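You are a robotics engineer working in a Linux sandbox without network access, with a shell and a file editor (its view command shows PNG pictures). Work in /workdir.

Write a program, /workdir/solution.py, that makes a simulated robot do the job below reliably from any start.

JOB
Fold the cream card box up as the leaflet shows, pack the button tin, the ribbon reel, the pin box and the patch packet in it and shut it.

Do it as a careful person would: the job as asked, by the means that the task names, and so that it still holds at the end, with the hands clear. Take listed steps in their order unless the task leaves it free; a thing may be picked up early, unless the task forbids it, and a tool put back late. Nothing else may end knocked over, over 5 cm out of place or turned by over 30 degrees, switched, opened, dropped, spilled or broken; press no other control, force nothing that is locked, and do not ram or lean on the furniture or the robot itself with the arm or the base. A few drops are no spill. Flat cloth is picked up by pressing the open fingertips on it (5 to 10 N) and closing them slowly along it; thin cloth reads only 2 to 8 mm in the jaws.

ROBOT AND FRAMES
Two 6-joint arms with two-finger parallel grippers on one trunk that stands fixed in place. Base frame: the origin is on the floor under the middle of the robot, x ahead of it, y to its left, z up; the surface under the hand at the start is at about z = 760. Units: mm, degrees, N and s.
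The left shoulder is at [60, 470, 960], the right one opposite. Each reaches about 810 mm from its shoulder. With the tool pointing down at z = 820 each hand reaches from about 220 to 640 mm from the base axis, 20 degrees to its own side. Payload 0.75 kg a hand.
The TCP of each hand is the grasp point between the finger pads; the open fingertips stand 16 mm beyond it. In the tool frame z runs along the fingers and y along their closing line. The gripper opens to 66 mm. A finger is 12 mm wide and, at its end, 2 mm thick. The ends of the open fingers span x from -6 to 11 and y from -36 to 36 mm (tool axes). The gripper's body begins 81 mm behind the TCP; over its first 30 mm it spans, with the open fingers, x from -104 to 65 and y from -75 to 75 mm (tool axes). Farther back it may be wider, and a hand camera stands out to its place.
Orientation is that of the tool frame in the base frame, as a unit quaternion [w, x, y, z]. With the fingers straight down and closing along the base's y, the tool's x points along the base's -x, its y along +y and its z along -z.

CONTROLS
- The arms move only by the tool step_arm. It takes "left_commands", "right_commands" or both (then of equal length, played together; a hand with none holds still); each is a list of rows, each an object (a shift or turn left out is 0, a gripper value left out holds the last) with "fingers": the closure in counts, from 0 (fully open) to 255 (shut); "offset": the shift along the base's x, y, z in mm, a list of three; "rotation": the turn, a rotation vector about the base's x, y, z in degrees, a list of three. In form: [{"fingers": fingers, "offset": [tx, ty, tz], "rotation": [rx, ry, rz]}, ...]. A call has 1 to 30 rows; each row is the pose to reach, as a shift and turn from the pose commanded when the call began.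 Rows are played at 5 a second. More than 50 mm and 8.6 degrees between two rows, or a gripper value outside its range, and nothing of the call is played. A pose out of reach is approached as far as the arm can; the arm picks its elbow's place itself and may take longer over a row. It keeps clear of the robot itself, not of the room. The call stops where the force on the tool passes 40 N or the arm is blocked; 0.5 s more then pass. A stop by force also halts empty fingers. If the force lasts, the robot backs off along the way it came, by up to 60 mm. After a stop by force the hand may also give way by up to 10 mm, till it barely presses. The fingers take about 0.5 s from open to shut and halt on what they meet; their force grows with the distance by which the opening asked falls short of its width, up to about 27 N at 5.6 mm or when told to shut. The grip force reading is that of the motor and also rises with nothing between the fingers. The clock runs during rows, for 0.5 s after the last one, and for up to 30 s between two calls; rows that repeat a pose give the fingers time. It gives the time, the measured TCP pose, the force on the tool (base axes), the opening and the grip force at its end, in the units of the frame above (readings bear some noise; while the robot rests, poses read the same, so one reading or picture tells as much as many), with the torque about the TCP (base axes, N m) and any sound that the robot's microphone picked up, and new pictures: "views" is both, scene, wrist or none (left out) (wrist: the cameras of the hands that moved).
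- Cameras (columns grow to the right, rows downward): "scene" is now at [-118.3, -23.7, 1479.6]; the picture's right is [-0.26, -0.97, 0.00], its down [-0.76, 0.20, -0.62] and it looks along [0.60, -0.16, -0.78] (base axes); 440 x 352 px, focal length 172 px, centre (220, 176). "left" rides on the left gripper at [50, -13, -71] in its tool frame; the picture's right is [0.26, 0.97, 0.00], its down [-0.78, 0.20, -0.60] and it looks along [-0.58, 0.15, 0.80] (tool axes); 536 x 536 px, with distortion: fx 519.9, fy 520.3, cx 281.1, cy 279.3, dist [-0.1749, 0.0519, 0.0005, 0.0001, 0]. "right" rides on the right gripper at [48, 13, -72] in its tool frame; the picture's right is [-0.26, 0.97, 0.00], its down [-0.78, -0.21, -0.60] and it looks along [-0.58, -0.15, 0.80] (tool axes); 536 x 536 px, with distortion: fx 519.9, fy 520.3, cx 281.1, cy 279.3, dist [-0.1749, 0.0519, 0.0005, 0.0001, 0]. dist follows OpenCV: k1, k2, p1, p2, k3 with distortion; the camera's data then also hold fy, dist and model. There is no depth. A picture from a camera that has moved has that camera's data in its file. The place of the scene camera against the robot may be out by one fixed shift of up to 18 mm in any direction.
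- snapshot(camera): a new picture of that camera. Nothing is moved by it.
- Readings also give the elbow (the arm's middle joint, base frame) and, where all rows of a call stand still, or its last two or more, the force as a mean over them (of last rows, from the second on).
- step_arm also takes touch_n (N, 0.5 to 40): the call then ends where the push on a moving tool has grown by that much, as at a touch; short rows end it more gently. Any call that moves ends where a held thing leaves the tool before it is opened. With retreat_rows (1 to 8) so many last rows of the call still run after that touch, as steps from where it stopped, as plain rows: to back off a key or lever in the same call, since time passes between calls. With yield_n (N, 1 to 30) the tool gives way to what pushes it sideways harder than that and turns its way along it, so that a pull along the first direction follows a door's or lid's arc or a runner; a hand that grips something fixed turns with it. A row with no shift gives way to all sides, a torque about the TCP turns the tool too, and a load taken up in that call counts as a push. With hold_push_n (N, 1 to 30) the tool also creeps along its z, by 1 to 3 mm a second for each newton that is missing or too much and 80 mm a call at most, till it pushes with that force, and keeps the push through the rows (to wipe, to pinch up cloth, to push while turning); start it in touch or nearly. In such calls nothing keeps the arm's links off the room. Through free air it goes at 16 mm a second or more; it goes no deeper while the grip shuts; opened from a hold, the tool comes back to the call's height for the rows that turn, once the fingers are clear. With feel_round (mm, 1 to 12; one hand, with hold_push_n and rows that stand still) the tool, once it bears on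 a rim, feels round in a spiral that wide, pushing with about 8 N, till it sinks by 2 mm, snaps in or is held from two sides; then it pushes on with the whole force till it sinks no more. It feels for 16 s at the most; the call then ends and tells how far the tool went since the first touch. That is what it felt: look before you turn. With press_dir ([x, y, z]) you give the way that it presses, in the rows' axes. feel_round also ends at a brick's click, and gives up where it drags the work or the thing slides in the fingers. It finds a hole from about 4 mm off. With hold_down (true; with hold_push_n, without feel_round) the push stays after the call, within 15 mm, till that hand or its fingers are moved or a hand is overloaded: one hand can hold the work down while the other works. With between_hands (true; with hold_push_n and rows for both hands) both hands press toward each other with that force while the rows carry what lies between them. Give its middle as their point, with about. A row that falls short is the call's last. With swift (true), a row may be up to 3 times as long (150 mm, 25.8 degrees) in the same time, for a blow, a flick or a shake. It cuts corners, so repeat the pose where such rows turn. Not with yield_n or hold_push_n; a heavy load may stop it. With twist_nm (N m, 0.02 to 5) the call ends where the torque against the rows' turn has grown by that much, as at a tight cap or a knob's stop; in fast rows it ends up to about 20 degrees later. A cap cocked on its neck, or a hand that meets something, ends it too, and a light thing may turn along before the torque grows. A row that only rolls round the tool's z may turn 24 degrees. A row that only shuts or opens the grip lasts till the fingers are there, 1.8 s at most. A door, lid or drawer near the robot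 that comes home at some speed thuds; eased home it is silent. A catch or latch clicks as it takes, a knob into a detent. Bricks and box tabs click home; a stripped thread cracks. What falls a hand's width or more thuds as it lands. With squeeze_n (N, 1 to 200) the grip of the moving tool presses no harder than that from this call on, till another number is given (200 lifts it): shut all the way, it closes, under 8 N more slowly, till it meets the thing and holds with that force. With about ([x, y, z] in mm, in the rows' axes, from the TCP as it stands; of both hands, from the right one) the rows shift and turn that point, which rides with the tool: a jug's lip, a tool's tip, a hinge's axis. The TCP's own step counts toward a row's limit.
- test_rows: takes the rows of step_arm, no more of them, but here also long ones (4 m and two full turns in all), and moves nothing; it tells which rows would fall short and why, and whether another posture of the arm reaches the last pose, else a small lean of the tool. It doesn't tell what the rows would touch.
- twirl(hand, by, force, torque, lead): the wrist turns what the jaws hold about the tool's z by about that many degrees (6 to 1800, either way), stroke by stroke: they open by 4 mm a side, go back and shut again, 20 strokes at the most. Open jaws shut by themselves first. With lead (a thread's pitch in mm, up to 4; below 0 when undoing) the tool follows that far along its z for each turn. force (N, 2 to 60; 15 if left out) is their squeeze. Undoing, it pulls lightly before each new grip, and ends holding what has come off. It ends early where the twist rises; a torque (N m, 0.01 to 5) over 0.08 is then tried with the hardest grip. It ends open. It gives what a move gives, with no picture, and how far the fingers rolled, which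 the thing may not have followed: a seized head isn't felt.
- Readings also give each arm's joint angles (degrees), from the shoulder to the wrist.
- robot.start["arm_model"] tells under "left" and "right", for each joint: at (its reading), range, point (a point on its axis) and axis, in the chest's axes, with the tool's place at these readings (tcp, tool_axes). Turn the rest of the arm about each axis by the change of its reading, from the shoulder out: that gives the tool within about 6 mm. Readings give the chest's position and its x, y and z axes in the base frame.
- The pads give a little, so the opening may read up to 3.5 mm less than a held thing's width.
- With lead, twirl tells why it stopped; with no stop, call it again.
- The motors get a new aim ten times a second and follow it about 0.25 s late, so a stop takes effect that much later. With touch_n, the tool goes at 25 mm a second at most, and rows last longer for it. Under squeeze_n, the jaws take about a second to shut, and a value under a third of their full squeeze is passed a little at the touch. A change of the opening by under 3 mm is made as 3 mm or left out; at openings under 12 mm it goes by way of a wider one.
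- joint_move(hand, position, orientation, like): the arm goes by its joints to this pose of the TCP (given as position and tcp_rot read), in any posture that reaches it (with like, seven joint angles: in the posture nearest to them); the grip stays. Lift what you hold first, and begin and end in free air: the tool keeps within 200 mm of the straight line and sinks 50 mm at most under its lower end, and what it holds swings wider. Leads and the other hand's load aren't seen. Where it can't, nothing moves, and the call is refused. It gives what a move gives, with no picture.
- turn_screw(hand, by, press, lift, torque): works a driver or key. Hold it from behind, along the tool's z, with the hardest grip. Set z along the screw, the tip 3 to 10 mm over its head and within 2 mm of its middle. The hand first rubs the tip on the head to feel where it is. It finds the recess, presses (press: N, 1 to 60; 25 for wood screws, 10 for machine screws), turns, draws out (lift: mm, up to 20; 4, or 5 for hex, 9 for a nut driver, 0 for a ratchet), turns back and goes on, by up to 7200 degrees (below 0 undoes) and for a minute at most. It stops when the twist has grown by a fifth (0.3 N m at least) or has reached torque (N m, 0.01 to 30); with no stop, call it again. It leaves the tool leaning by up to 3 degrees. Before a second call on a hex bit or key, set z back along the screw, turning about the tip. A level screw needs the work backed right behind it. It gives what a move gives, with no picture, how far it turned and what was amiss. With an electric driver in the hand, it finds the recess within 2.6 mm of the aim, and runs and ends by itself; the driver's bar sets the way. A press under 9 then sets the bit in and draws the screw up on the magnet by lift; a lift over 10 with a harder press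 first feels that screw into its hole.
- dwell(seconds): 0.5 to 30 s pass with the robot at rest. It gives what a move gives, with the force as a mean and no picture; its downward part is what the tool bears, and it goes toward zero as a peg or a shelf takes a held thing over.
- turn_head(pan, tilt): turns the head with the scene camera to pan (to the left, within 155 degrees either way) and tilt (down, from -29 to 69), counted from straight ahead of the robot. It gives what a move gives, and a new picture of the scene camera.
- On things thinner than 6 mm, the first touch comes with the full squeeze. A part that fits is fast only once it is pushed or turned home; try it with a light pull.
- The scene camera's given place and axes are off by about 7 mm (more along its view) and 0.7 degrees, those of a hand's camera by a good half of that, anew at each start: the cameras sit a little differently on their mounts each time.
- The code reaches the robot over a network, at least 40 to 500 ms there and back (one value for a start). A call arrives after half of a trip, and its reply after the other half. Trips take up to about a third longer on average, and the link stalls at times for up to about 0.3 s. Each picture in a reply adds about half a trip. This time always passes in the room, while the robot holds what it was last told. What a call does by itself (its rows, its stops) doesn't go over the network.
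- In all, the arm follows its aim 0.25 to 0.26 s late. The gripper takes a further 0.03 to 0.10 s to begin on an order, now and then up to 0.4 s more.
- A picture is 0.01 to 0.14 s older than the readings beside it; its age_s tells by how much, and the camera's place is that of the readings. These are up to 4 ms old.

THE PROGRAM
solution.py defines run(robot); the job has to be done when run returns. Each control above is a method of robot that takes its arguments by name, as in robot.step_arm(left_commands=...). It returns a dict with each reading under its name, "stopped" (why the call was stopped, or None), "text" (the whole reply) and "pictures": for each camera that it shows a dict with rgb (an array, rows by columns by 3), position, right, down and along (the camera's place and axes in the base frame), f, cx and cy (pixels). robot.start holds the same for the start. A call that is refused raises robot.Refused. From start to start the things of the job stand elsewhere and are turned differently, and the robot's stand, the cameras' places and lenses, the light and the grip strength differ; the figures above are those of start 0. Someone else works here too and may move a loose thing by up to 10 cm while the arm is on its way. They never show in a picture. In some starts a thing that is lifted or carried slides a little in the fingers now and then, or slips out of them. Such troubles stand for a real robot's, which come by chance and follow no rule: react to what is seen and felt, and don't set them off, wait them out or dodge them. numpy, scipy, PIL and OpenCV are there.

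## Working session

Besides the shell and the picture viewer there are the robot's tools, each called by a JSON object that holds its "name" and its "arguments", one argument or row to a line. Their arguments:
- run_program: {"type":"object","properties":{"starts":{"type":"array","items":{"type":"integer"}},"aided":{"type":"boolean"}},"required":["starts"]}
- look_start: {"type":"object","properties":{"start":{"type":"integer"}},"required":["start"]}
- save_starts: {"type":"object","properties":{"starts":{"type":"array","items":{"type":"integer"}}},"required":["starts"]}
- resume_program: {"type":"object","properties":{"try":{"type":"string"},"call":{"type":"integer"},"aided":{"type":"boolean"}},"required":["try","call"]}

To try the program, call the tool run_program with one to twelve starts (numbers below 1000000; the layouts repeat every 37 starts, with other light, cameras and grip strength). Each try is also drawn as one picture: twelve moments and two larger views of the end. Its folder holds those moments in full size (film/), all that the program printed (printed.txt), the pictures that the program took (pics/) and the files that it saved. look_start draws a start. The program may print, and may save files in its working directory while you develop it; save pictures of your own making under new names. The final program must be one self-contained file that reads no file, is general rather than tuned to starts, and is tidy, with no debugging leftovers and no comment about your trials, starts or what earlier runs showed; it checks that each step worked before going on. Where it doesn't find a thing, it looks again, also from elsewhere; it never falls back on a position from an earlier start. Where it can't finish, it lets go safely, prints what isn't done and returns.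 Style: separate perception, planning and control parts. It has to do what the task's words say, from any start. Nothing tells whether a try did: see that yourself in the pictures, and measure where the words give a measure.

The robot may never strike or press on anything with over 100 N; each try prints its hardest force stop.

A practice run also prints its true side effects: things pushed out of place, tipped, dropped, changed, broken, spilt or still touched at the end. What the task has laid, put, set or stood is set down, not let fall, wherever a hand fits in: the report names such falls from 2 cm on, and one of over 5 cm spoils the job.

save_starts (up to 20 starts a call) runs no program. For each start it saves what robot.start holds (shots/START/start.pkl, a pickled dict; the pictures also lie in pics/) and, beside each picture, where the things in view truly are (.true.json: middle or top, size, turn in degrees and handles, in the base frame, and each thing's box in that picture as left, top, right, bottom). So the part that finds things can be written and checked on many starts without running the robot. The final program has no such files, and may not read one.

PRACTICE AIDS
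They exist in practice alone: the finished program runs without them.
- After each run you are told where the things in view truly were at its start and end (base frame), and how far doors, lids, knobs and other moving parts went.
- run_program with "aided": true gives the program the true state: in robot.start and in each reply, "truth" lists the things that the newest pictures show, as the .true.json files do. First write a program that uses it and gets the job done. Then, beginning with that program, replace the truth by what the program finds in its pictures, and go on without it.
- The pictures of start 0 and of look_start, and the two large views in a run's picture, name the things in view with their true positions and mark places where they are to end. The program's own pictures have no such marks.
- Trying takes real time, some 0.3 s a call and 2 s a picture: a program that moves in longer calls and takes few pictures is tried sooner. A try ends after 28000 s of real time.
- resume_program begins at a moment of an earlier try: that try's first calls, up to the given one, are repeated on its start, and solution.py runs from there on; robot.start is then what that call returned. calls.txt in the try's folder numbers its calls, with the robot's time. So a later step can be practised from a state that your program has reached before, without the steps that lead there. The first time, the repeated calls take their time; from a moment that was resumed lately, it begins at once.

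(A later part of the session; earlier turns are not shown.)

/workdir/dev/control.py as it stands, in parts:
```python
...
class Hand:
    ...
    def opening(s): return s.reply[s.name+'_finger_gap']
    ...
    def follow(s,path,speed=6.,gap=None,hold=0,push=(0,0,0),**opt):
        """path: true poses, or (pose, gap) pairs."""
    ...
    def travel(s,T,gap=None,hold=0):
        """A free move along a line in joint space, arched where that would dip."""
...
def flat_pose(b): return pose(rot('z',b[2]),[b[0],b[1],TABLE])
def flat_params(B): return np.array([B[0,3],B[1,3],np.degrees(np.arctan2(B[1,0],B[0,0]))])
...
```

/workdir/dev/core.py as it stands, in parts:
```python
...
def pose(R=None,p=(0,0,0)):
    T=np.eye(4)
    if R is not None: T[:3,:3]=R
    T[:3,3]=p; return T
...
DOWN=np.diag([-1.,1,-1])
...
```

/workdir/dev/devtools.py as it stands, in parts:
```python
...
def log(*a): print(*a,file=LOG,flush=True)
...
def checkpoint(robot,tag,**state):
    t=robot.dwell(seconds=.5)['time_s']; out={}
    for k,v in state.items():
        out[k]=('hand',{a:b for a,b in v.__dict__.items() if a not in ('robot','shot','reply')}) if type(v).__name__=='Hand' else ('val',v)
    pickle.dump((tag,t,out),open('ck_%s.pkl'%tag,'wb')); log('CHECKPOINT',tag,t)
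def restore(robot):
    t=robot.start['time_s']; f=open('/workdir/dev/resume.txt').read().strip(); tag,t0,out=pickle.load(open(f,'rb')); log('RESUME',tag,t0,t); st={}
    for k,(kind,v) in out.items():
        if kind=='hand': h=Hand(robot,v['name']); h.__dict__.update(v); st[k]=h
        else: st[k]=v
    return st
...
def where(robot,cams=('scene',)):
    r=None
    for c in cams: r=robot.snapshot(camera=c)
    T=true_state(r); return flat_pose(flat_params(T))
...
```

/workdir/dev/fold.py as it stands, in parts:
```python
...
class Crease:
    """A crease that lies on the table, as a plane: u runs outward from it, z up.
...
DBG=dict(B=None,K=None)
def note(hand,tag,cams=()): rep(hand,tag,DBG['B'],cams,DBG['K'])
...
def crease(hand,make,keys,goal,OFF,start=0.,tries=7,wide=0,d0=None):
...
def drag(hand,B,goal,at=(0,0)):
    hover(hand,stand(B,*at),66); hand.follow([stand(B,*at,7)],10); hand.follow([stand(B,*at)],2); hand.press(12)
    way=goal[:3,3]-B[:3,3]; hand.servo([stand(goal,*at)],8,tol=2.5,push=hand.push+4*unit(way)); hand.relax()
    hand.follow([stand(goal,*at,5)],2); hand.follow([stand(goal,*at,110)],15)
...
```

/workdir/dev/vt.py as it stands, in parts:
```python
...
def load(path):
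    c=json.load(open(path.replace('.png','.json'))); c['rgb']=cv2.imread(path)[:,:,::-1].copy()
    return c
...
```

```bash
cd /workdir; cat dev/fold.py dev/e10.py dev/e11.py
```

```text
RELIEF=.12; TILT_MAX=45.
def rest_after(angle,hinges=1): return max(0,.6*(angle-14*hinges))
class Crease:
    """A crease that lies on the table, as a plane: u runs outward from it, z up.
    links: (length, share of the angle, fixed angle) of the panels beyond it."""
    def __init__(s,B,name,along=0.,flip=False,links=None,top=45.):
        _,p,d,poly=PANELS[name]; s.out=B[:3,:3]@[*d,0]; s.axis=np.cross(s.out,[0,0,1])
        s.origin=apply(B,[*p,0])+along*s.axis; s.links=links or [(max((np.array(poly)-p)@d),1,0)]
        s.R=B[:3,:3]@rot('z',(90 if d[0] else 0)+(180 if flip else 0))@DOWN; s.sign=np.sign(s.R[:,1]@s.out)
        s.top=top; s.width=max(l for l,_,_ in s.links); s.hinges=sum(k>0 for _,k,_ in s.links)
    def at(s,tilt,gap,d,dz=0.):
        """The inner fingertip stands on the card, d inside the crease."""
        return tip_pose(rot(s.axis,tilt)@s.R,s.origin-d*s.out+[0,0,THICK+dz],-s.sign*gap/2)
    def face(s,angle,side=1):
        p=np.array([0,THICK/2]); a=0; P=[]
        for length,share,fixed in s.links:
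            a+=np.radians(share*angle+fixed); t=np.array([np.cos(a),np.sin(a)])
            P.append(p+np.outer(np.linspace(0,length,100),t)+side*THICK/2*np.array([t[1],-t[0]])); p=p+length*t
        return np.vstack(P)
    def seen(s,angle,d,tilt,side=1):
        """The panel's face along the closing line and up the fingers, from the inner fingertip."""
        a=np.radians(tilt); P=s.face(angle,side)-[-d,THICK-1]
        return P@[np.cos(a),np.sin(a)],P@[-np.sin(a),np.cos(a)]
    def gap(s,angle,d,tilt):
        q,h=s.seen(angle,d,tilt); return max((q-RELIEF*h)[h>(-3.5 if angle<90 else 0)],default=0.)
    def room(s,angle,d,tilt):
        q,h=s.seen(angle,d,tilt,-1); return min((q+RELIEF*h)[h>0],default=99.)
    def angle_at(s,gap,d,tilt):
        A=np.arange(tilt+15,181.); return A[np.argmin([abs(s.gap(a,d,tilt)-gap) for a in A])]
    def anchor(s,angle): return float(min(66-(7 if angle<15 else 4.5)-s.gap(angle,0,0),s.width+4))
    def plan(s,start,goal,d):
        """(angle, tilt, gap) of one stroke: the edge rides on the outer finger, later the fingertip pushes the face."""
        path=[]; k=np.argmax(s.seen(start,d,0)[0]) if start<60 else -1; h0=s.seen(start,d,0)[1][k]
        for angle in np.r_[np.arange(start+5,goal-2,5.),goal]:
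            e=s.face(angle)[k]-[-d,THICK-1]; tip=s.face(angle)[-35]-[-d,THICK-1]
            ride=np.degrees(np.arctan2(e[1],e[0])-np.arcsin(min(1,h0/np.linalg.norm(e)))); push=np.degrees(np.arctan2(tip[1],tip[0]))
            tilt=min(s.top,ride if angle<75 else push if angle>130 else max(ride,min(push,angle-55)))
            if (ride>s.top and angle-tilt<52) or s.room(angle,d,tilt)<1: break
            path.append((angle,tilt,s.gap(angle,d,tilt)))
        return path
DBG=dict(B=None,K=None)
def note(hand,tag,cams=()): rep(hand,tag,DBG['B'],cams,DBG['K'])
def hover(hand,T,gap,above=75):
    hand.follow([(pose(None,[0,0,above])@T,gap)],30); hand.sync()
def brief_note(hand,c,g):
    true_state(hand.reply); f=hand.force(); a=sum(ANG.get(k,0) for k in DBG['K'])
    DBG['line']+=' | %.0f g%+.1f N%.0f P%+.0f'%(a,hand.opening()-g,f[2],f@c.out)
def stroke(hand,c,start,goal,d=None):
    """One anchored stroke.  Gives the angle that the panel got to, or None where it slipped."""
    d=d or c.anchor(start); t0=-2.8 if start<12 else 0; g0=c.gap(start,d,t0); DBG['line']='d%.0f'%d
    hand.follow([(c.at(t0,66,d,7),66)],10); hand.follow([(c.at(t0,66,d),66)],2); hand.press(PAR['N'])
    shift=0; tilt=t0
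    if start<32:
        hand.follow([(c.at(t0,g0+2,d),g0+2)],1.5,push=hand.push); hand.follow([(c.at(t0,g0,d),0)],5,gap=0,hold=4,push=hand.push,squeeze_n=PAR['S'])
        shift=float(np.clip(hand.opening()-g0+1,-4,4)); brief_note(hand,c,g0)
    path=c.plan(start,goal,d+shift); reached=None
    if start<12: path=[(start,t,g0+shift) for t in (-2,-.5,1.5)]+path
    for part in np.array_split(path,int(np.ceil(len(path)/5))):
        riding=part[0][0]-part[0][1]<38 and start<32
        way=[(c.at(t,g-1,d),g-(5 if riding else 1)) for a,t,g in part]
        hand.follow(way,6 if riding else 8,gap=way[0][1] if riding else None,push=hand.trim(PAR['N'] if part[-1][0]<140 else 28),squeeze_n=PAR['S'] if riding else 25)
        angle,tilt,g=part[-1]; brief_note(hand,c,g-1)
        if riding and hand.opening()<g-7: reached=None; break
        reached=angle
    g=hand.opening()
    hand.follow([(c.at(tilt,min(66,g+6),d),min(66,g+6))],2,gap=g,push=[0,0,-14])
    hand.follow([(c.at(min(tilt,25),66,d),66),(c.at(0,66,d),66)],5,push=[0,0,-10])
    hand.follow([(c.at(0,66,d,7),66)],7)
    return reached
PAR=dict(N=24,S=9)
def astride(B,anchor,azimuth,tilt,gap,flip,dz=0.):
    """One fingertip stands on the card at anchor; the other lies gap away toward the azimuth, raised by the tilt."""
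    R=B[:3,:3]@rot('z',azimuth)@rot('y',-tilt)@rot('z',90 if flip else -90)@DOWN
    return tip_pose(R,apply(B,[*anchor,THICK+dz]),gap/2 if flip else -gap/2),gap
def fold_ear(hand,B,sx,sy):
    az=lambda a:np.degrees(np.arctan2(sy*np.sin(np.radians(a)),sx*np.cos(np.radians(a))))
    way=[(35,66),(55,66),(75,66),(92,66),(106,61),(114,49),(116,35),(115,21),(113,12),(113,4)]
    def path(flip,dz=0): return [astride(B,(81*sx,56*sy),az(a),5 if g>30 else 9,g,flip,dz) for a,g in way]
    def cost(flip):
        Q=[hand.joints(T) for T,_ in path(flip)]
        return 1e9 if any(q is None for q in Q) or np.abs(np.diff(Q,axis=0)).max()>90 else np.abs(np.array(Q)[:,5]).max()
    flip=min((False,True),key=cost); P=path(flip); DBG['line']='flip %d %.0f'%(flip,cost(flip))
    def say():
        T=true_state(hand.reply); DBG['line']+=' | '+'/'.join('%.0f'%ANG.get(k,0) for k in DBG['K'])+' g%.0f N%.0f'%(hand.opening(),hand.force()[2])
    hover(hand,*P[0]); hand.follow(path(flip,7)[:1],10); hand.follow(P[:1],2); hand.press(22); say()
    for part in (P[1:3],P[3:4],P[4:6],P[6:9]):
        hand.follow(part,7,push=hand.trim(22),squeeze_n=12); say()
    hand.follow([(P[9][0],0)],gap=0,hold=3,push=hand.push); say()
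    hand.follow([P[7],P[6],P[5],P[4]],4,gap=12,push=[0,0,-14]); hand.follow([path(flip,75)[4]],12)
def crease(hand,make,keys,goal,OFF,start=0.,tries=7,wide=0,d0=None):
    DBG['K']=keys; log('---',keys); B=OFF@where(hand.robot,('scene',))
    for it in range(tries):
        DBG['B']=B; c=make(B)
        if it==0:
            hover(hand,c.at(0,66,c.anchor(start)-wide),66)
            if wide: hand.follow([c.at(0,66,c.anchor(start)-wide,8)],10)
        got=stroke(hand,c,start,goal,d0 if start<8 else None); B1=OFF@where(hand.robot,('right','scene')); start=sum(ANG.get(k,0) for k in keys)
        log(DBG['line'],'=> got',got and round(got),'rest %.1f'%start,'moved',flat_params(B1)-flat_params(B)); B=B1
        if got and got>=goal-1: break
    hand.follow([pose(None,[0,0,70])@hand.aim],15)

def wall_point(angle,radius): return np.array([0,THICK/2])+radius*heading(angle)+THICK/2*heading(angle-90)
HEM=np.array([-1.3,59.2])
def hem_point(direction,radius): return HEM+radius*heading(direction)+THICK/2*heading(direction-90)
def span(c,inner,outer,lean=0.):
    """Pose and gap with the fingertips at two points of the crease's plane; lean turns the hand about the line between them."""
    d=np.subtract(outer,inner); gap=float(np.linalg.norm(d)); tilt=np.degrees(np.arctan2(d[1],d[0]))
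    R=rot(c.axis,tilt)@rot(c.out,lean)@c.R
    return tip_pose(R,c.origin+inner[0]*c.out+[0,0,inner[1]],-c.sign*gap/2),gap
def stand(B,x,y,dz=0.,turn=0.): return tip_pose(B[:3,:3]@rot('z',turn)@DOWN,apply(B,[x,y,THICK+dz]))
def drag(hand,B,goal,at=(0,0)):
    hover(hand,stand(B,*at),66); hand.follow([stand(B,*at,7)],10); hand.follow([stand(B,*at)],2); hand.press(12)
    way=goal[:3,3]-B[:3,3]; hand.servo([stand(goal,*at)],8,tol=2.5,push=hand.push+4*unit(way)); hand.relax()
    hand.follow([stand(goal,*at,5)],2); hand.follow([stand(goal,*at,110)],15)
def hold_side(hand,B,name):
    c=Crease(B,name,25 if name=='side+' else -25); d=22; log('hold at',apply(inv(B),c.origin))
    hover(hand,c.at(0,66,d),66,85); hand.follow([c.at(0,66,d,7)],10); hand.follow([c.at(0,66,d)],2); hand.press(20)
    g=c.gap(80,d,20); hand.follow([(c.at(20,56,d),56),(c.at(20,g,d),g)],5,push=hand.push,squeeze_n=8)
    g=c.gap(92,d,20); hand.follow([(c.at(20,g,d),g-3)],2,hold=2,push=hand.trim(20),squeeze_n=8); note(hand,'hold')
    return c,d
def release_side(hand,c,d):
    g=hand.opening(); hand.follow([(c.at(20,g+12,d),g+12)],2,gap=g,push=[0,0,-14])
    hand.follow([(c.at(0,66,d),66)],5,push=[0,0,-10]); hand.follow([c.at(0,66,d,7)],7); hand.follow([c.at(0,66,d,95)],15); note(hand,'released')
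def left_plan(c,rest,tilt,lean):
    up=heading(132); raise_=[]; push=[]
    for a in np.linspace(rest-10,90,8):
        P=wall_point(a,np.interp(a,[55,90],[36,47])); raise_.append(span(c,P+66*up,P,lean))
    for D in (150,160,170,180,190,200,210,220,230):
        Q=hem_point(D,30); t=np.interp(D,[165,215],[48,tilt]); gap=(THICK/2+np.interp(D,[155,185],[0,2])-Q[0])/np.cos(np.radians(t))
        push.append(span(c,Q,Q+gap*heading(-t),lean))
    return raise_,push
def left_options(L,B,rest):
    for tilt in (32,36,40,45):
        for lean in (0,12,-12,24,-24):
            for flip in (True,False):
                c=Crease(B,'front',-68,flip); plan=left_plan(c,rest,tilt,lean); way=[T for T,_ in plan[0]+plan[1]]
                if all(L.reaches(T) and L.joints(T)[4]>24 for T in way): log('left',tilt,lean,flip,L.joints(way[0])); yield c,lean,plan
def tuck_front(R,L,B,rest):
    c,lean,(raise_,push)=next(left_options(L,B,rest)); inward=-B[:3,1]
    held=hold_side(R,B,'side-')
    T=raise_[0][0]; L.travel(T@pose(None,[0,0,-90]),66); L.sync(); L.follow([T],10)
    L.servo(raise_[1:],4,push=3*inward,limit=16); note(L,'raise',('right','left'))
    for w in push[:4]:
        L.servo([w],squeeze_n=27,limit=12,tries=2,push=[0,0,-3 if w is push[0] else -8]); note(L,'lay')
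        if L.force()[2]>12 and w is not push[0]: break
    checkpoint(R.robot,'laid',R=R,L=L,B=B)
    release_side(R,*held); held=hold_side(R,B,'side+'); note(L,'both',('scene','left'))
    for w in push[3:]:
        L.servo([w],squeeze_n=27,limit=20,tries=2,push=[0,0,-6]); note(L,'push')
    release_side(R,*held)
    checkpoint(R.robot,'held',R=R,L=L,B=B,lean=lean,flip=c.sign<0)
    clamp_hem(R,L,B,c,lean)
def clamp_hem(R,L,B,left,lean):
    c=Crease(B,'front',55)
    def at(u,z,tilt,gap): Q=np.array([u,z]); return span(c,Q,Q+gap*heading(tilt))
    R.follow([at(-48,100,0,62)],15); R.servo([at(-48,24,0,62)],8); note(R,'astride',('right',))
    R.follow([at(-30,22,0,34),at(-20,20,2,22)],3,squeeze_n=20); note(R,'closing')
    R.servo([at(-8,18,5,9.5)[0]],3,gap=0,hold=4,squeeze_n=14); note(R,'shut')
    L.relax(); L.follow([L.aim@pose(None,[0,0,-85])],8); note(L,'out')
    def top(z): Q=np.array([-14,z]); return span(left,Q,Q+heading(-48),lean)[0]
    L.follow([(top(85),0)],10); L.servo([top(62)],4); L.follow([top(56)],2)
    for f in (10,18,26,32):
        L.press(f,2); note(L,'f%d'%f)
        if ANG['top']>80: break
    for t in (4,8):
        if ANG['top']>80: break
        R.follow([turn_about(c.axis,apply(B,[55,93,18]),4)@R.aim],2,push=[0,0,-10]); note(R,'tilt%d'%t)
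    L.relax(); L.follow([top(95)],5); R.relax(); R.follow([],gap=30,hold=3); R.follow([pose(None,[0,0,100])@R.aim],10); note(R,'done',('right','scene'))
def run(robot):
    R=Hand(robot,'right'); L=Hand(robot,'left')
    B=cached_cal(R,robot); OFF=B@inv(flat_pose(flat_params(true_state(robot.start))))
    L.cal=pickle.load(open('/workdir/dev/calL19.pkl','rb')); L.calibrated=True
    L.travel(pose(DOWN,[330,120,1020]))
    for name in ('side+','side-'):
        crease(R,lambda B:Crease(B,name),[name],135,OFF,tries=5)
    B=OFF@where(robot,('right','scene'))
    for sx,sy,name,side in ((1,-1,'bear+','side+'),(1,1,'fear+','side+'),(-1,1,'fear-','side-'),(-1,-1,'bear-','side-')):
        DBG['K']=[name,side]; DBG['B']=B
        fold_ear(R,B,sx,sy); B1=OFF@where(robot,('right','scene')); log(name,DBG['line'],'=> rest',ANG[name],ANG[side],'moved',flat_params(B1)-flat_params(B)); B=B1
    checkpoint(robot,'ears',R=R,L=L,OFF=OFF)
    crease(R,lambda B:Crease(B,'top',links=[(6.7,.5,0),(49.1,.5,0)],top=50),['top','inner'],160,OFF)
    checkpoint(robot,'hem',R=R,L=L,OFF=OFF); s=ANG['top']+ANG['inner']
    crease(R,lambda B:Crease(B,'front',links=[(51.1,1,0),(6.7,0,10),(3,0,s-10)],top=50),['front'],80,OFF,wide=16,d0=5.5,tries=4)
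    B=OFF@where(robot,('right','scene')); drag(R,B,flat_pose([375,-250,0])); DBG['K']=None; DBG['B']=B=OFF@where(robot,('right','scene')); log(flat_params(B)); note(R,'dragged')
    checkpoint(robot,'wall',R=R,L=L,OFF=OFF)
    DBG['K']=['front','top','inner','side+','side-','fear+','fear-']
    tuck_front(R,L,B,ANG['front'])
    checkpoint(robot,'latched',R=R,L=L,OFF=OFF)
def run(robot):
    st=restore(robot); R,L,OFF=st['R'],st['L'],st['OFF']; where(robot,('right','scene'))
    crease(R,lambda B:Crease(B,'inner',top=50),['top','inner'],50,OFF,d0=2.5,tries=3); log(ANG['top'],ANG['inner'])
    if ANG['top']>5: return
    crease(R,lambda B:Crease(B,'top',links=[(6.7,.15,0),(49.1,.85,0)],top=50),['top','inner'],158,OFF,start=ANG['top']+ANG['inner']); log(ANG['top'],ANG['inner'])
    checkpoint(robot,'hem',R=R,L=L,OFF=OFF); s=ANG['top']+ANG['inner']
    crease(R,lambda B:Crease(B,'front',links=[(51.1,1,0),(6.7,0,10),(3,0,s-10)],top=50),['front'],80,OFF,wide=16,d0=5.5,tries=3)
    if ANG['front']<25: return
    B=OFF@where(robot,('right','scene')); drag(R,B,flat_pose([375,-240,0])); DBG['K']=None; DBG['B']=B=OFF@where(robot,('right','scene')); log(flat_params(B)); note(R,'dragged')
    checkpoint(robot,'wall',R=R,L=L,OFF=OFF)
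    DBG['K']=['front','top','inner','side+','side-','fear+','fear-']
    tuck_front(R,L,B,ANG['front'])
    checkpoint(robot,'latched',R=R,L=L,OFF=OFF)
```

```bash
cd /workdir; cat dev/vision.py; cat dev/b.sh dev/r.py dev/m.py
```

```text
from scipy.optimize import least_squares
THICK=3.0
def mirror(P): return [(-x,y) for x,y in P][::-1]
def both(P): return list(P)+mirror(P)
SIDE=[(96.5,-88.4),(147.3,-88.4),(147.3,88.4),(96.5,88.4)]
EAR_F=[(99.6,88.4),(145.6,88.4),(145.6,127.5),(135.4,148),(99.6,148)]
EAR_B=[(99.6,-146),(135.4,-146),(145.6,-126.7),(145.6,-88.4),(99.6,-88.4)]
WING=[(91.5,-309.4),(135.1,-291.8),(135,-195.4),(127.5,-180),(118.5,-166),(109,-156),(100,-150),(91.5,-148.5)]
# name: parent, point on the crease, direction away from the parent, outline
PANELS={'base':(None,None,None,both([(96.5,-91.5),(96.5,91.5)])),
 'side+':('base',(96.5,0),(1,0),SIDE),'side-':('base',(-96.5,0),(-1,0),mirror(SIDE)),
 'fear+':('side+',(122,88.4),(0,1),EAR_F),'fear-':('side-',(-122,88.4),(0,1),mirror(EAR_F)),
 'bear+':('side+',(122,-88.4),(0,-1),EAR_B),'bear-':('side-',(-122,-88.4),(0,-1),mirror(EAR_B)),
 'front':('base',(0,91.5),(0,1),both([(97.5,91.5),(97.5,142.6)])),
 'top':('front',(0,142.6),(0,1),both([(94,142.6),(94,149.3)])),
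 'inner':('top',(0,149.3),(0,1),both([(94,149.3),(91.6,198.4),(71,198.4),(69,201.3),(38,201.3),(36,198.4)])),
 'back':('base',(0,-91.5),(0,-1),both([(96.5,-142.7),(96.5,-91.5)])),
 'lid':('back',(0,-142.7),(0,-1),both([(92.9,-316),(92.9,-142.7)])),
 'wing+':('lid',(91.5,-230),(1,0),WING),'wing-':('lid',(-91.5,-230),(-1,0),mirror(WING)),
 'flap':('lid',(0,-316),(0,-1),both([(75.1,-358.6),(87.5,-316)]))}
NAMES=list(PANELS); HINGES=NAMES[1:]
SLOTS=[[(35,82.6),(35,87),(71.2,87),(71.2,82.6)]]; SLOTS.append(mirror(SLOTS[0]))
def frames(ang):
    F={'base':np.eye(4)}
    for n in HINGES:
        par,p,d,_=PANELS[n]
        F[n]=F[par]@turn_about((d[1],-d[0],0),(p[0],p[1],THICK/2),ang.get(n,0.))
    return F
def inside(poly,x,y):
    res=np.zeros(np.shape(x),bool)
    for (x0,y0),(x1,y1) in zip(poly,poly[1:]+poly[:1]):
        if y0!=y1: res^=((y0>y)!=(y1>y))&(x<x0+(y-y0)*(x1-x0)/(y1-y0))
    return res
def outline_samples(step=5.):
    rows=[]
    for k,n in enumerate(NAMES):
        for poly in [PANELS[n][3]]+(SLOTS if n=='base' else []):
            for a,b in zip(poly,poly[1:]+poly[:1]):
                a,b=np.array(a,float),np.array(b,float); L=np.linalg.norm(b-a)
                if L<4: continue
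                t=(b-a)/L; nrm=np.array([t[1],-t[0]]); m=max(1,int(L/step))
                for s in (np.arange(m)+.5)/m:
                    p=a+s*(b-a); q=p+0.5*nrm
                    joined=any(inside(PANELS[o][3],*q) for o in NAMES if o!=n and (PANELS[o][0]==n or PANELS[n][0]==o))
                    near=any(inside(PANELS[o][3],*(p+4.2*nrm)) for o in NAMES if o!=n) or poly is not PANELS[n][3]
                    rows.append((k,*p,*nrm,joined,near))
    return np.array(rows,float)
EDGE=outline_samples()
class View:
    def __init__(s,pic,hand=None,gap=66.,mount=None):
        s.f=np.array([pic['f'],pic.get('fy',pic['f'])]); s.c=np.array([pic['cx'],pic['cy']]); s.dist=np.array(pic.get('dist',np.zeros(5)))
        s.T=pose(ortho(np.array([pic['right'],pic['down'],pic['along']],float).T),pic['position'])
        s.rgb=np.ascontiguousarray(pic['rgb']); s.h,s.w=s.rgb.shape[:2]; s.hand=hand; s.gap=gap
        s.lum=np.log(s.rgb.astype(np.float32)@np.float32([.35,.45,.2])+12)
        s.free=np.zeros((s.h,s.w),np.uint8); s.free[3:-3,3:-3]=1
        if hand:
            for sg in (1,-1):
                P=apply(inv(CAMT[hand] if mount is None else mount),finger_points(sg,gap)); P=P[P[:,2]>3]
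                uv=np.clip(s.pix(P),-3000,3000)
                m=np.zeros_like(s.free); cv2.fillConvexPoly(m,cv2.convexHull(uv.astype(np.int32)),1)
                s.free[cv2.dilate(m,np.ones((61,61) if mount is None else (15,15),np.uint8))>0]=0
        s._g={}
    def pix(s,X):
        z=np.maximum(X[...,2],1.); x=X[...,0]/z; y=X[...,1]/z; k1,k2,p1,p2,k3=s.dist
        r2=np.minimum(x*x+y*y,1.2); k=1+k1*r2+k2*r2*r2
        return np.stack([x*k+2*p1*x*y+p2*(r2+2*x*x),y*k+p1*(r2+2*y*y)+2*p2*x*y],-1)*s.f+s.c
    def rays(s,uv):
        K=np.array([[s.f[0],0,s.c[0]],[0,s.f[1],s.c[1]],[0,0,1]])
        n=cv2.undistortPoints(np.asarray(uv,float).reshape(-1,1,2),K,s.dist.astype(float)).reshape(-1,2)
        return np.c_[n,np.ones(len(n))]
    def ok(s,uv):
        u=np.clip(np.rint(uv[...,0]),0,s.w-1).astype(int); v=np.clip(np.rint(uv[...,1]),0,s.h-1).astype(int)
        return s.free[v,u]>0
    def grad(s,sig):
        if sig not in s._g:
            b=cv2.GaussianBlur(s.lum,(0,0),sig)
            s._g[sig]=np.dstack([cv2.Sobel(b,cv2.CV_32F,1,0),cv2.Sobel(b,cv2.CV_32F,0,1)])*(sig*2.5/8)
        return s._g[sig]
    def slope(s,uv,n,sig):
        uv=uv.astype(np.float32); g=cv2.remap(s.grad(sig),uv[...,0],uv[...,1],cv2.INTER_LINEAR)
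        return (g*n).sum(-1)
def finger_points(sg,gap):
    return np.array([(x,sg*(gap/2+y),16.7-h) for h in np.linspace(0,62,12)
                     for x,y in ((-2-.41*h,.12*h),(7.8+.41*h,.12*h),(7.8+.25*h,1.3+.43*h),(-2-.25*h,1.3+.43*h))])
def flat_edges():
    E=EDGE[EDGE[:,5]==0]
    return np.c_[E[:,1:3],np.full(len(E),THICK)],np.c_[E[:,3:5],np.zeros(len(E))],E[:,6]>0
def image_edges(view,C,P,N):
    """C: box -> camera.  Pixels of the edge points, and outward normals in the picture."""
    X=apply(C,P); uv=view.pix(X); t=view.pix(X+np.cross([0,0,1.],N)@C[:3,:3].T)-uv; o=view.pix(X+N@C[:3,:3].T)-uv
    n=np.c_[t[:,1],-t[:,0]]; n/=np.linalg.norm(n,axis=1,keepdims=True)+1e-9
    n*=np.sign((n*o).sum(1))[:,None]
    return uv,n,view.ok(uv)&(X[:,2]>30)
def search_flat(view,B,reach,turn,step,sig):
    """Best shift and turn of the flat blank on the table, about the guess B (box -> base)."""
    P,N,near=flat_edges(); P,N=P[~near][::2],N[~near][::2]; best=(-1e9,None); W=inv(view.T)
    g=np.arange(-reach,reach+.1,step); D=np.stack(np.meshgrid(g,g,[0.]),-1).reshape(-1,3)
    for a in np.arange(-turn,turn+.1,step/3.):
        Ba=B@turn_about('z',(0,-60,0),a); C=W@Ba; _,n,_=image_edges(view,C,P,N)
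        uv=view.pix(apply(C,P)[None]+(D@W[:3,:3].T)[:,None])
        sc=(np.clip(-view.slope(uv,n,sig),-.1,.25)*view.ok(uv)).sum(1); k=sc.argmax()
        if sc[k]>best[0]: best=(sc[k],pose(None,D[k])@Ba)
    return best[1],best[0]
def match(view,uv,n,reach,sig=1.0):
    d=np.arange(-reach,reach+.01,.5); s=-view.slope(uv[:,None]+d[None,:,None]*n[:,None],n[:,None],sig)
    w=np.clip(s,0,None)**.5*np.exp(-.5*(d/(.8*reach))**2); w[:,1:-1]*=(s[:,1:-1]>=s[:,:-2])&(s[:,1:-1]>s[:,2:]); w[:,[0,-1]]=0
    k=np.clip(w.argmax(1),1,len(d)-2); i=np.arange(len(k)); a,b,c=s[i,k-1],s[i,k],s[i,k+1]
    off=d[k]+.25*(a-c)/np.minimum(a-2*b+c,-1e-6)
    return off,np.where(w[i,k]>0,b,0)
def twist(x,about): 
    R=from_rotvec(x[:3]); return pose(R,about-R@about+x[3:6])
def fit_flat(view,C,prior=(3.,15.)):
    P,N,near=flat_edges(); C0=C; x=np.zeros(6); about=np.array([0,0,90.])
    for reach in (10,6,4,2.5,2):
        uv,n,ok=image_edges(view,twist(x,about)@C0,P,N)
        if reach>5: ok&=~near
        off,st=match(view,uv,n,reach); good=ok&(st>.04)
        if good.sum()<10: return None
        tgt=(uv+off[:,None]*n)[good]; Pg=P[good]; ng=n[good]
        def res(x): return np.r_[((view.pix(apply(twist(x,about)@C0,Pg))-tgt)*ng).sum(1),.2*x[:3]/prior[0],.2*x[3:]/prior[1]]
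        sol=least_squares(res,x,loss='cauchy',f_scale=reach/4); x=sol.x
    r=sol.fun[:-6]; cov=np.linalg.inv(sol.jac.T@sol.jac)
    return twist(x,about)@C0,dict(n=int(ok.sum()),inl=int((abs(r)<1).sum()),rms=float(np.sqrt(np.mean(np.minimum(r*r,1)))),sd=np.sqrt(np.diag(cov)))
def draw(view,C,ang={},gamma=.6):
    im=(255*(view.rgb/255.)**gamma).astype(np.uint8).copy(); F=frames(ang)
    for k,nm in enumerate(NAMES):
        E=EDGE[EDGE[:,0]==k]; X=apply(C@F[nm],np.c_[E[:,1:3],np.full(len(E),THICK)]); uv=view.pix(X)
        for p,o,z in zip(uv,view.ok(uv),X[:,2]):
            if z>20 and abs(p).max()<2000: cv2.circle(im,tuple(int(v*16) for v in p),14,(255,0,0) if o else (0,0,255),-1,cv2.LINE_AA,4)
    return im
#!/bin/bash
cd /workdir; cat dev/core.py dev/devtools.py dev/vision.py dev/control.py "$@" > solution.py; python3 -m py_compile solution.py
import sys,glob,pickle,re
run=sorted(glob.glob('/workdir/runs/*'))[-1] if sys.argv[1]=='last' else glob.glob('/workdir/runs/'+sys.argv[1]+'*')[0]
f=run+'/ck_%s.pkl'%sys.argv[2]; open('/workdir/dev/resume.txt','w').write(f)
t=[l.split()[-1] for l in open(run+'/log.txt') if l.startswith('CHECKPOINT '+sys.argv[2]+' ')][-1]
print(run,t)
for l in open(run+'/calls.txt'):
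    if 'dwell' in l: print(l.strip()[:80])
import sys,glob,cv2,numpy as np
run=sorted(glob.glob('/workdir/runs/*'))[-1] if sys.argv[1]=='last' else glob.glob('/workdir/runs/'+sys.argv[1]+'*')[0]
fs=sorted(sum([glob.glob(run+'/'+p) for p in sys.argv[2].split(',')],[])); cols=int(sys.argv[3]); sz=int(sys.argv[4]); ims=[]
for f in fs:
    im=cv2.imread(f)
    if len(sys.argv)>5 and 'left' in f: im=im[::-1,::-1].copy()
    im=cv2.resize(im,(sz,sz),interpolation=cv2.INTER_AREA); cv2.putText(im,f.split('/')[-1][:-4],(3,13),0,.45,(0,255,255),1); ims.append(im)
while len(ims)%cols: ims.append(np.zeros_like(ims[0]))
cv2.imwrite('/workdir/v/a.png',np.vstack([np.hstack(ims[i:i+cols]) for i in range(0,len(ims),cols)]))
```

View /workdir/start0/pics/000_scene.png

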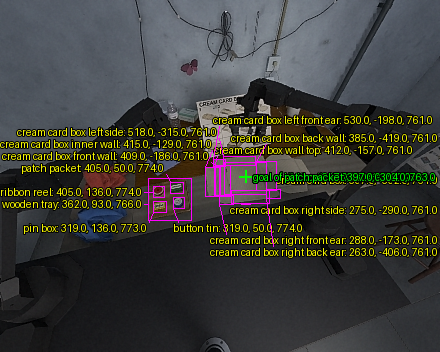

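```bash
cd /workdir; cat runs/040_start19/log.txt | cut -c1-260; ls runs/038_start19 runs/038_start19/film; cat runs/038_start19/log.txt | cut -c1-260
```

```text
RESUME ears 239.7 239.7
--- ['top', 'inner']
d2 | 0 g-4.6 N24 P+3 | 5 g-0.2 N19 P+6 => got 0.0 rest 0.8 moved [-1.2 -2.6  0.1]
d2 | 1 g-4.6 N20 P+3 | 5 g-0.2 N17 P+5 => got 1 rest 0.6 moved [-1.4 -3.1  0.1]
d2 | 0 g-4.2 N23 P+1 | 5 g-0.2 N19 P+4 => got 1 rest 0.7 moved [-1.1 -2.9  0.1]
0.0 0.7
--- ['top', 'inner']
STOP stopped in row 8 (right hand): the held thing left the tool;
d3 | 1 g-1.5 N21 P+4 | 13 g-0.5 N20 P+5 | 37 g-0.8 N26 P+1 | 54 g-3.9 N14 P+6 => got 56 rest 18.7 moved [-1.9 -5.2  0.4]
d10 | 19 g+2.2 N24 P+3 | 43 g+0.1 N23 P+1 | 62 g-0.5 N21 P+1 | 80 g-2.7 N20 P+6 => got 84 rest 37.6 moved [-1.6 -3.4  0.2]
d18 | 68 g+0.1 N23 P+2 | 92 g-0.2 N26 P-2 | 117 g-1.5 N23 P-1 | 144 g-1.1 N23 P-0 | 159 g-0.9 N26 P+3 => got 158 rest 84.6 moved [-3.5  0.3  0.2]
9.3 75.3
CHECKPOINT hem 367.9
--- ['front']
sync 0.8999999999999773 [ 4.1 -0.6  4.3]
STOP stopped in row 1 (right hand): the force on the tool passed 
d6 | 0 g-1.6 N18 P+2 | 12 g-1.4 N22 P+3 | 32 g-2.0 N21 P+3 | 51 g-2.8 N26 P+2 => got 50 rest 20.3 moved [-1.9 -3.5 -0. ]
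STOP stopped in row 8 (right hand): the held thing left the tool;
d9 | 20 g+2.9 N23 P+3 | 40 g-0.5 N24 P-1 | 60 g-2.0 N20 P+1 | 68 g-3.7 N18 P+6 => got 80 rest 36.0 moved [ -2.2 -10.5   0.4]
sync 0.8999999999999773 [ 2.2 -0.4  3.6]
[ 376.  -260.     1.1]
dragged [-2.7 -11.7 112.5] [-1.7 54.2 112.5] F [-0.2 0.4 -2.7] g65.9/0.0 (-5.1 3.3 0.1|-0.0 0.1 0.5) bear-=71.8 side-=66.6 bear+=73.1 fear-=75.1 side+=65.6 front=34.8 inner=70.5 top=9.4 fear+=70.8
CHECKPOINT wall 439.8
left 36 12 True [-59.1  54.7  64.  -59.6  38.  163.9]
hold at [-96.5 -25.    0. ]
hold [-77.9 -25.2 2.0] [-107.1 -25.3 12.8] F [-3.0 -0.6 21.1] g31.1/1.4 (-6.6 3.2 -0.1|0.1 -0.0 0.6) side-=92.0 fear-=88.2 side+=65.6 front=33.0 inner=70.5 top=9.4 fear+=70.8
sync 0.9000000000000341 [-1.   0.9 -4.5]
raise [-59.9 105.8 30.9] [-58.4 61.0 76.7] F [-6.9 20.3 -4.4] g64.1/0.1 (1.6 -8.1 -0.1|0.1 -0.0 -0.8) side-=92.0 fear-=88.6 side+=65.6 front=51.1 inner=70.5 top=9.4 fear+=70.8
lay [-59.1 107.0 27.2] [-58.5 71.7 64.1] F [-2.1 15.0 3.4] g51.1/21.7 (1.6 -8.8 -0.1|0.1 -0.0 -0.8) side-=91.9 fear-=88.7 side+=66.0 front=44.3 inner=96.5 top=0.5 fear+=70.8
lay [-58.9 105.5 23.3] [-58.6 71.3 59.6] F [-3.6 16.2 7.8] g49.9/24.1 (1.7 -9.1 -0.1|0.1 -0.0 -0.8) side-=91.9 fear-=88.7 side+=67.8 front=41.5 inner=102.8 top=0.5 fear+=70.8
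lay [-59.0 103.3 20.7] [-58.6 68.7 56.3] F [-2.9 11.2 7.3] g49.7/8.8 (1.7 -9.1 -0.0|0.0 -0.1 -0.8) side-=91.9 fear-=88.7 side+=69.3 front=41.6 inner=103.0 top=4.9 fear+=70.8
lay [-59.0 101.9 21.4] [-58.8 66.1 55.9] F [-2.3 9.9 8.0] g49.7/9.6 (1.7 -9.2 -0.1|0.1 -0.0 -0.8) side-=91.9 fear-=88.7 side+=69.1 front=44.0 inner=103.0 top=5.0 fear+=70.8
CHECKPOINT laid 479.4
released [-75.6 -25.3 97.3] [-141.5 -25.5 97.1] F [0.0 -0.4 -1.0] g65.9/0.1 (-8.7 -13.2 0.1|-0.0 -0.1 -0.6) side-=77.5 fear-=75.6 side+=69.5 front=43.7 inner=102.9 top=5.8 fear+=70.8
hold at [ 96.5 -25.    0. ]
hold [104.2 -26.8 12.5] [75.0 -26.7 1.9] F [1.0 -0.5 21.3] g31.1/0.1 (-8.7 -13.7 -0.1|0.0 -0.0 -0.5) side-=78.2 fear-=75.7 side+=90.5 front=42.5 inner=102.7 top=7.2 fear+=70.8
both [-59.0 101.9 21.4] [-58.8 66.1 55.9] F [-2.3 9.9 8.0] g49.7/9.6 (-8.7 -13.7 -0.1|0.0 -0.0 -0.5) side-=78.2 fear-=75.8 side+=90.6 front=42.5 inner=102.7 top=7.2 fear+=70.8
push [-70.3 97.0 19.9] [-70.2 61.5 54.1] F [-2.0 3.5 1.0] g49.3/4.1 (-8.7 -13.7 -0.1|0.1 -0.0 -0.5) side-=78.4 fear-=75.9 side+=90.6 front=42.3 inner=102.7 top=7.5 fear+=70.8
push [-70.3 96.2 21.0] [-70.2 59.8 53.2] F [-0.4 0.0 -0.1] g48.6/15.0 (-8.8 -13.7 0.2|0.0 0.1 -0.5) side-=78.3 fear-=79.3 side+=90.8 front=44.3 inner=104.1 top=6.4 fear+=70.8
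push [-70.3 96.1 21.3] [-70.3 59.2 51.7] F [-2.1 3.4 -0.5] g47.9/24.1 (-8.7 -13.6 0.0|-0.0 0.0 -0.5) side-=78.8 fear-=81.6 side+=90.8 front=45.7 inner=108.6 top=2.3 fear+=70.8
push [-69.5 97.0 21.4] [-69.7 59.2 50.1] F [-2.6 1.4 1.5] g47.5/23.1 (-8.6 -13.2 -0.2|0.0 -0.0 -0.8) side-=79.7 fear-=84.3 side+=90.9 front=46.8 inner=109.7 top=2.3 fear+=70.8
push [-69.4 97.9 20.5] [-69.6 59.8 48.3] F [0.1 -1.4 11.0] g47.2/20.9 (-8.6 -13.2 -0.1|0.0 -0.0 -0.8) side-=81.9 fear-=84.5 side+=90.9 front=45.3 inner=111.3 top=3.0 fear+=70.8
push [-68.5 101.0 14.0] [-69.3 63.8 41.2] F [-2.6 2.8 7.5] g46.1/24.7 (-8.7 -13.2 -0.2|-0.0 0.0 -0.8) side-=90.0 fear-=86.2 side+=91.0 front=37.7 inner=116.5 top=7.7 fear+=70.8
released [140.2 -25.2 97.0] [74.7 -25.1 97.1] F [-0.2 0.1 -2.2] g65.5/0.0 (-8.2 -13.5 0.1|-0.1 -0.0 -0.7) side-=90.2 fear-=86.4 side+=90.2 front=37.4 inner=116.7 top=7.9 fear+=70.8
CHECKPOINT held 523.6
astride [57.4 51.6 33.5] [56.9 114.1 35.0] F [-5.1 -1.1 25.9] g62.6/0.1 (-7.4 -13.5 7.3|-4.5 0.0 -0.7) side-=90.9 fear-=86.4 side+=90.9 front=37.4 inner=115.4 top=10.6 fear+=87.1
closing [57.9 70.0 32.6] [57.8 111.6 34.7] F [-3.1 -0.1 29.4] g41.6/18.7 (-9.2 -15.1 8.3|-5.0 0.1 -1.7) side-=90.9 fear-=86.4 side+=91.0 front=37.4 inner=114.8 top=11.3 fear+=87.2
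shut [58.0 70.5 30.6] [58.1 111.7 34.8] F [-8.9 -4.6 30.6] g41.4/13.4 (-8.7 -15.0 8.9|-5.6 0.0 -1.6) side-=90.7 fear-=86.4 side+=90.9 front=37.4 inner=114.5 top=11.3 fear+=87.1
STOP stopped in row 9 (left hand): the force on the tool passed i
out [-70.4 135.9 10.1] [-74.2 96.3 37.4] F [-3.8 7.3 -0.3] g48.2/32.0 (-26.1 6.0 16.7|-9.8 1.4 -8.8) side-=90.1 fear-=86.4 side+=90.7 front=37.4 inner=113.9 top=11.3 fear+=87.1
f10 [-72.6 103.9 14.6] [-76.5 71.0 49.0] F [-2.8 3.3 2.9] g47.7/30.3 (-8.9 -8.9 32.9|-20.7 0.4 -0.6) side-=76.7 fear-=86.4 side+=80.7 front=37.4 inner=103.1 top=6.4 fear+=79.8
f18 [-72.9 104.8 13.5] [-76.9 71.9 47.9] F [-1.4 2.4 9.9] g47.7/29.9 (-9.3 -8.5 32.9|-21.0 0.2 -0.8) side-=77.0 fear-=86.4 side+=80.7 front=37.4 inner=103.1 top=6.8 fear+=79.7
f26 [-72.8 109.6 3.3] [-76.2 77.2 36.2] F [2.1 -4.2 12.7] g46.3/25.8 (-9.9 -4.6 42.5|-27.5 0.3 -1.2) side-=77.4 fear-=86.4 side+=80.4 front=37.4 inner=101.5 top=9.4 fear+=77.8
f32 [-72.8 109.6 3.2] [-76.2 77.2 36.1] F [0.3 -0.9 16.3] g46.3/25.0 (-9.9 -4.6 42.5|-27.7 0.3 -1.2) side-=77.4 fear-=86.4 side+=80.4 front=37.4 inner=101.4 top=9.4 fear+=77.8
tilt4 [58.3 95.4 33.9] [59.4 112.5 37.5] F [-4.1 -3.3 28.6] g17.5/12.2 (-9.9 -3.8 43.8|-28.6 0.3 -1.2) side-=77.1 fear-=86.4 side+=80.3 front=37.4 inner=100.6 top=10.0 fear+=78.0
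tilt8 [58.4 96.5 33.3] [59.4 112.8 37.8] F [-2.0 -1.3 26.2] g16.9/12.2 (-9.3 -1.9 47.1|-31.0 0.3 -1.0) side-=76.4 fear-=86.4 side+=80.1 front=37.4 inner=99.5 top=10.3 fear+=78.7
done [60.0 95.9 140.0] [61.4 125.1 148.6] F [-0.1 -0.3 -2.4] g30.4/0.1 (-16.0 -4.3 65.0|-38.2 6.0 -2.0) side-=50.6 fear-=85.8 side+=54.8 front=84.5 inner=12.4 top=1.0 fear+=86.2
CHECKPOINT latched 592.9
runs/038_start19:
calls.txt
d001_above_left.jpg
d002_above_right.jpg
d003_p_left.jpg
d004_p_right.jpg
d005_open_right.jpg
d006_up_left.jpg
d007_up_right.jpg
film
film.png
log.txt
pics
printed.txt
solution.py

runs/038_start19/film:
00_498s.png
01_498s.png
02_525s.png
03_525s.png
04_525s.png
05_553s.png
06_553s.png
07_583s.png
08_583s.png
09_583s.png
10_589s.png
11_589s.png
RESUME clamp 551.0 551.0
out [-90.6 98.2 108.5] [-90.8 129.6 89.9] F [1.3 -6.5 -0.2] g36.5/0.0 (-4.8 3.4 -0.3|0.0 0.1 0.0) fear-=90.0 inner=120.3 front=90.5 top=59.2 side+=88.1 side-=88.1
above [-53.5 77.1 62.1] [-53.5 77.1 62.1] F [0.6 -0.7 1.2] g0.0/8.5 (-4.7 3.4 -0.2|-0.0 0.0 0.1) fear-=90.0 inner=120.0 front=90.5 top=59.5 side+=88.1 side-=88.1
f8 [-53.8 78.6 57.7] [-53.8 78.6 57.7] F [1.6 -1.8 8.3] g0.0/8.9 (-4.7 3.4 -0.2|-0.0 0.0 0.1) fear-=90.0 inner=119.9 front=90.5 top=59.5 side+=88.1 side-=88.1
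f14 [-53.8 78.6 57.6] [-53.8 78.6 57.6] F [-0.9 -2.5 13.4] g0.0/8.4 (-4.7 3.4 -0.2|-0.0 0.0 0.1) fear-=90.0 inner=119.7 front=90.5 top=59.7 side+=88.0 side-=88.1
f20 [-53.8 79.1 57.5] [-53.8 79.1 57.5] F [2.6 -8.2 18.8] g0.0/8.5 (-4.8 3.6 0.1|-0.1 0.0 0.0) fear-=90.0 inner=119.4 front=90.5 top=60.1 side+=88.0 side-=88.1
f26 [-53.8 79.8 57.3] [-53.8 79.8 57.3] F [2.7 -11.6 25.6] g0.0/8.4 (-5.0 4.1 0.1|-0.1 0.0 0.1) fear-=90.0 inner=119.0 front=90.5 top=60.5 side+=88.0 side-=88.0
f32 [-53.8 80.2 57.1] [-53.8 80.2 57.1] F [3.7 -13.7 30.3] g0.0/8.7 (-5.1 4.5 0.1|-0.1 0.0 -0.1) fear-=90.0 inner=118.6 front=90.5 top=60.9 side+=88.0 side-=88.0
p [-53.8 80.2 57.1] [-53.8 80.2 57.1] F [3.7 -13.7 30.3] g0.0/8.7 (-5.1 4.5 0.1|-0.1 0.0 -0.1) fear-=90.0 inner=118.6 front=90.5 top=61.0 side+=88.0 side-=88.0
tilt4 [55.6 85.3 16.0] [55.5 96.5 18.4] F [-0.8 0.0 17.9] g11.5/32.6 (-5.3 4.7 -0.1|-0.1 0.1 -0.1) fear-=89.9 inner=114.2 front=90.4 top=65.7 side+=88.1 side-=88.1
tilt8 [55.6 85.2 14.9] [55.6 98.9 18.8] F [1.5 2.6 16.1] g14.2/32.8 (-5.6 5.1 -0.1|-0.1 0.1 -0.3) fear-=89.9 inner=111.4 front=90.4 top=68.6 side+=88.3 side-=88.3
tilt12 [55.6 85.4 13.7] [55.5 101.3 19.4] F [2.7 3.4 14.2] g16.9/32.8 (-5.9 5.2 -0.1|-0.1 0.1 -0.3) fear-=90.0 inner=108.4 front=90.5 top=71.8 side+=88.4 side-=88.4
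SOUND heard: click, click
open [52.0 76.1 4.9] [50.9 104.4 15.0] F [0.5 1.9 0.0] g30.1/0.4 (-6.1 5.4 1.2|-0.8 0.0 -0.3) fear-=89.6 inner=95.4 front=89.5 top=84.3 side+=88.9 side-=88.9
up [-56.0 89.5 54.6] [-56.0 89.5 54.6] F [1.2 -2.7 0.2] g0.0/8.7 (-14.6 8.9 0.1|-0.1 0.0 -5.1) fear-=89.6 inner=93.4 front=89.4 top=85.8 side+=89.0 side-=89.0
```

```bash
cd /workdir; tail -5 runs/038_start19/calls.txt | cut -c1-200; cat dev/e12.py; tail -22 runs/038_start19/solution.py | cut -c1-220; ls runs/037_start19/*.pkl
```

```text
413 585.6 s step_arm
414 585.8 s snapshot
415 588.5 s step_arm
416 588.6 s snapshot
417 588.9 s snapshot
def run(robot):
    R=Hand(robot,'right'); L=Hand(robot,'left')
    B=cached_cal(R,robot); R.travel(pose(DOWN,[330,-520,1050]))
    calibrate_left(L,B); log(L.cal); save('calL',L.cal)
    for D,tilt,slack in ((185,0,12),(195,0,12),(205,0,12),(215,0,10),(225,0,5),(235,3,3),(245,6,2),(255,8,2),(265,8,2)):
        ok=R.servo([at(D,41,tilt,slack)],3,push=[0,0,-8],squeeze_n=27); note(R,'D%d'%D,('left','right') if D in (195,225,255) else ())
        if D==205: L.relax(); note(L,'left')
    R.follow([at(270,42,8,2)[0]],3,gap=0,hold=5,push=[0,0,-8]); note(R,'shut',('left',)); log(re.findall('.*(?:sound|click).*',R.reply['text']))
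    checkpoint(R.robot,'clamp',R=R,L=L,B=B)
    R.follow([],hold=6,push=[0,0,-22]); note(R,'down'); log(re.findall('.*(?:sound|click).*',R.reply['text']))
def run(robot):
    st=restore(robot); R,L,B=st['R'],st['L'],st['B']; DBG['B']=B; B1=where(robot,('right','left'))
    DBG['K']=['front','top','inner','side+','side-','fear+','fear-']
    B=B@pose(rot('z',-1.3),[-2,3.7,0]); DBG['B']=B
    L.follow([L.now()@pose(None,[0,0,-3])],4); L.follow([L.aim@pose(None,[0,0,-80])],10); note(L,'out')
    c=Crease(B,'front',-55,False)
    def at(z): 
        T=span(c,np.array([-14,z]),np.array([-14,z])+heading(-48),-24)[0]; return T
    L.follow([(at(85),0)],10); L.servo([at(58)],4); note(L,'above',('left','right'))
    for f in (8,14,20,26,32):
        L.press(f,2); note(L,'f%d'%f)
    note(L,'p',('left','right'))
    for t in (4,8,12):
        R.follow([turn_about(c.axis,apply(B,[55,93,18]),4)@R.aim],2,push=[0,0,-15]); note(R,'tilt%d'%t)
    R.follow([],gap=30,hold=3); note(R,'open',('right',))
    L.follow([at(90)],4); note(L,'up',('left','right'))
runs/037_start19/ck_clamp.pkl
```

View /workdir/runs/038_start19/film/11_589s.png

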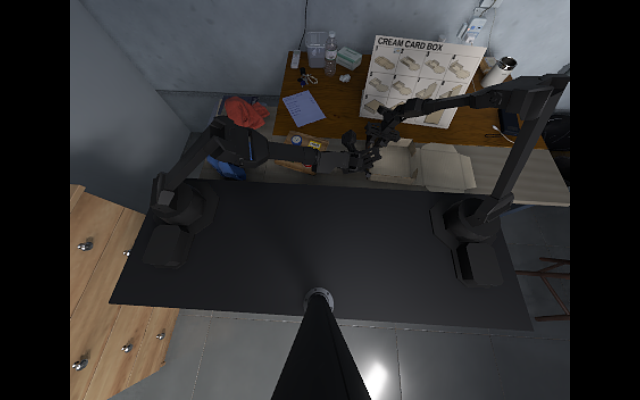

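```bash
cd /workdir; cat > dev/e13.py <<'E'
def fresh(robot,old):
    h=Hand(robot,old.name); h.cal=old.cal; h.calibrated=True; h.gap=h.opening(); return h
def run(robot):
    st=restore(robot); R,L=fresh(robot,st['R']),fresh(robot,st['L'])
    OFF=pickle.load(open(glob.glob('/workdir/runs/040_start19/ck_wall.pkl')[0],'rb'))[2]['OFF'][1]
    L.follow([pose(None,[0,60,90])@L.aim],15); R.follow([(pose(None,[0,0,100])@R.aim,34)],10); L.travel(pose(DOWN,[330,120,1020]),66)
    B=OFF@where(robot,('right','scene')); log(flat_params(B)); DBG['K']=None
    for k in range(2):
        drag(R,B,flat_pose([405,-235,0]),at=(0,-10)); B=OFF@where(robot,('right','scene')); log(flat_params(B))
    DBG['B']=B; note(R,'dragged')
    for name in ('flap','wing+','wing-'):
        crease(R,lambda B:Crease(B,name),[name],135,OFF,tries=5)
    note(R,'creased',('scene','right'))
    checkpoint(robot,'wings',R=R,L=L,OFF=OFF)
E
dev/b.sh dev/fold.py dev/e13.py; python3 dev/r.py 037 clamp
```

```text
/workdir/runs/037_start19 551.0
92 145.7 s dwell
152 252.0 s dwell
205 332.2 s dwell
253 404.3 s dwell
273 432.1 s dwell
287 450.2 s dwell
330 499.3 s dwell
381 551.0 s dwell
```

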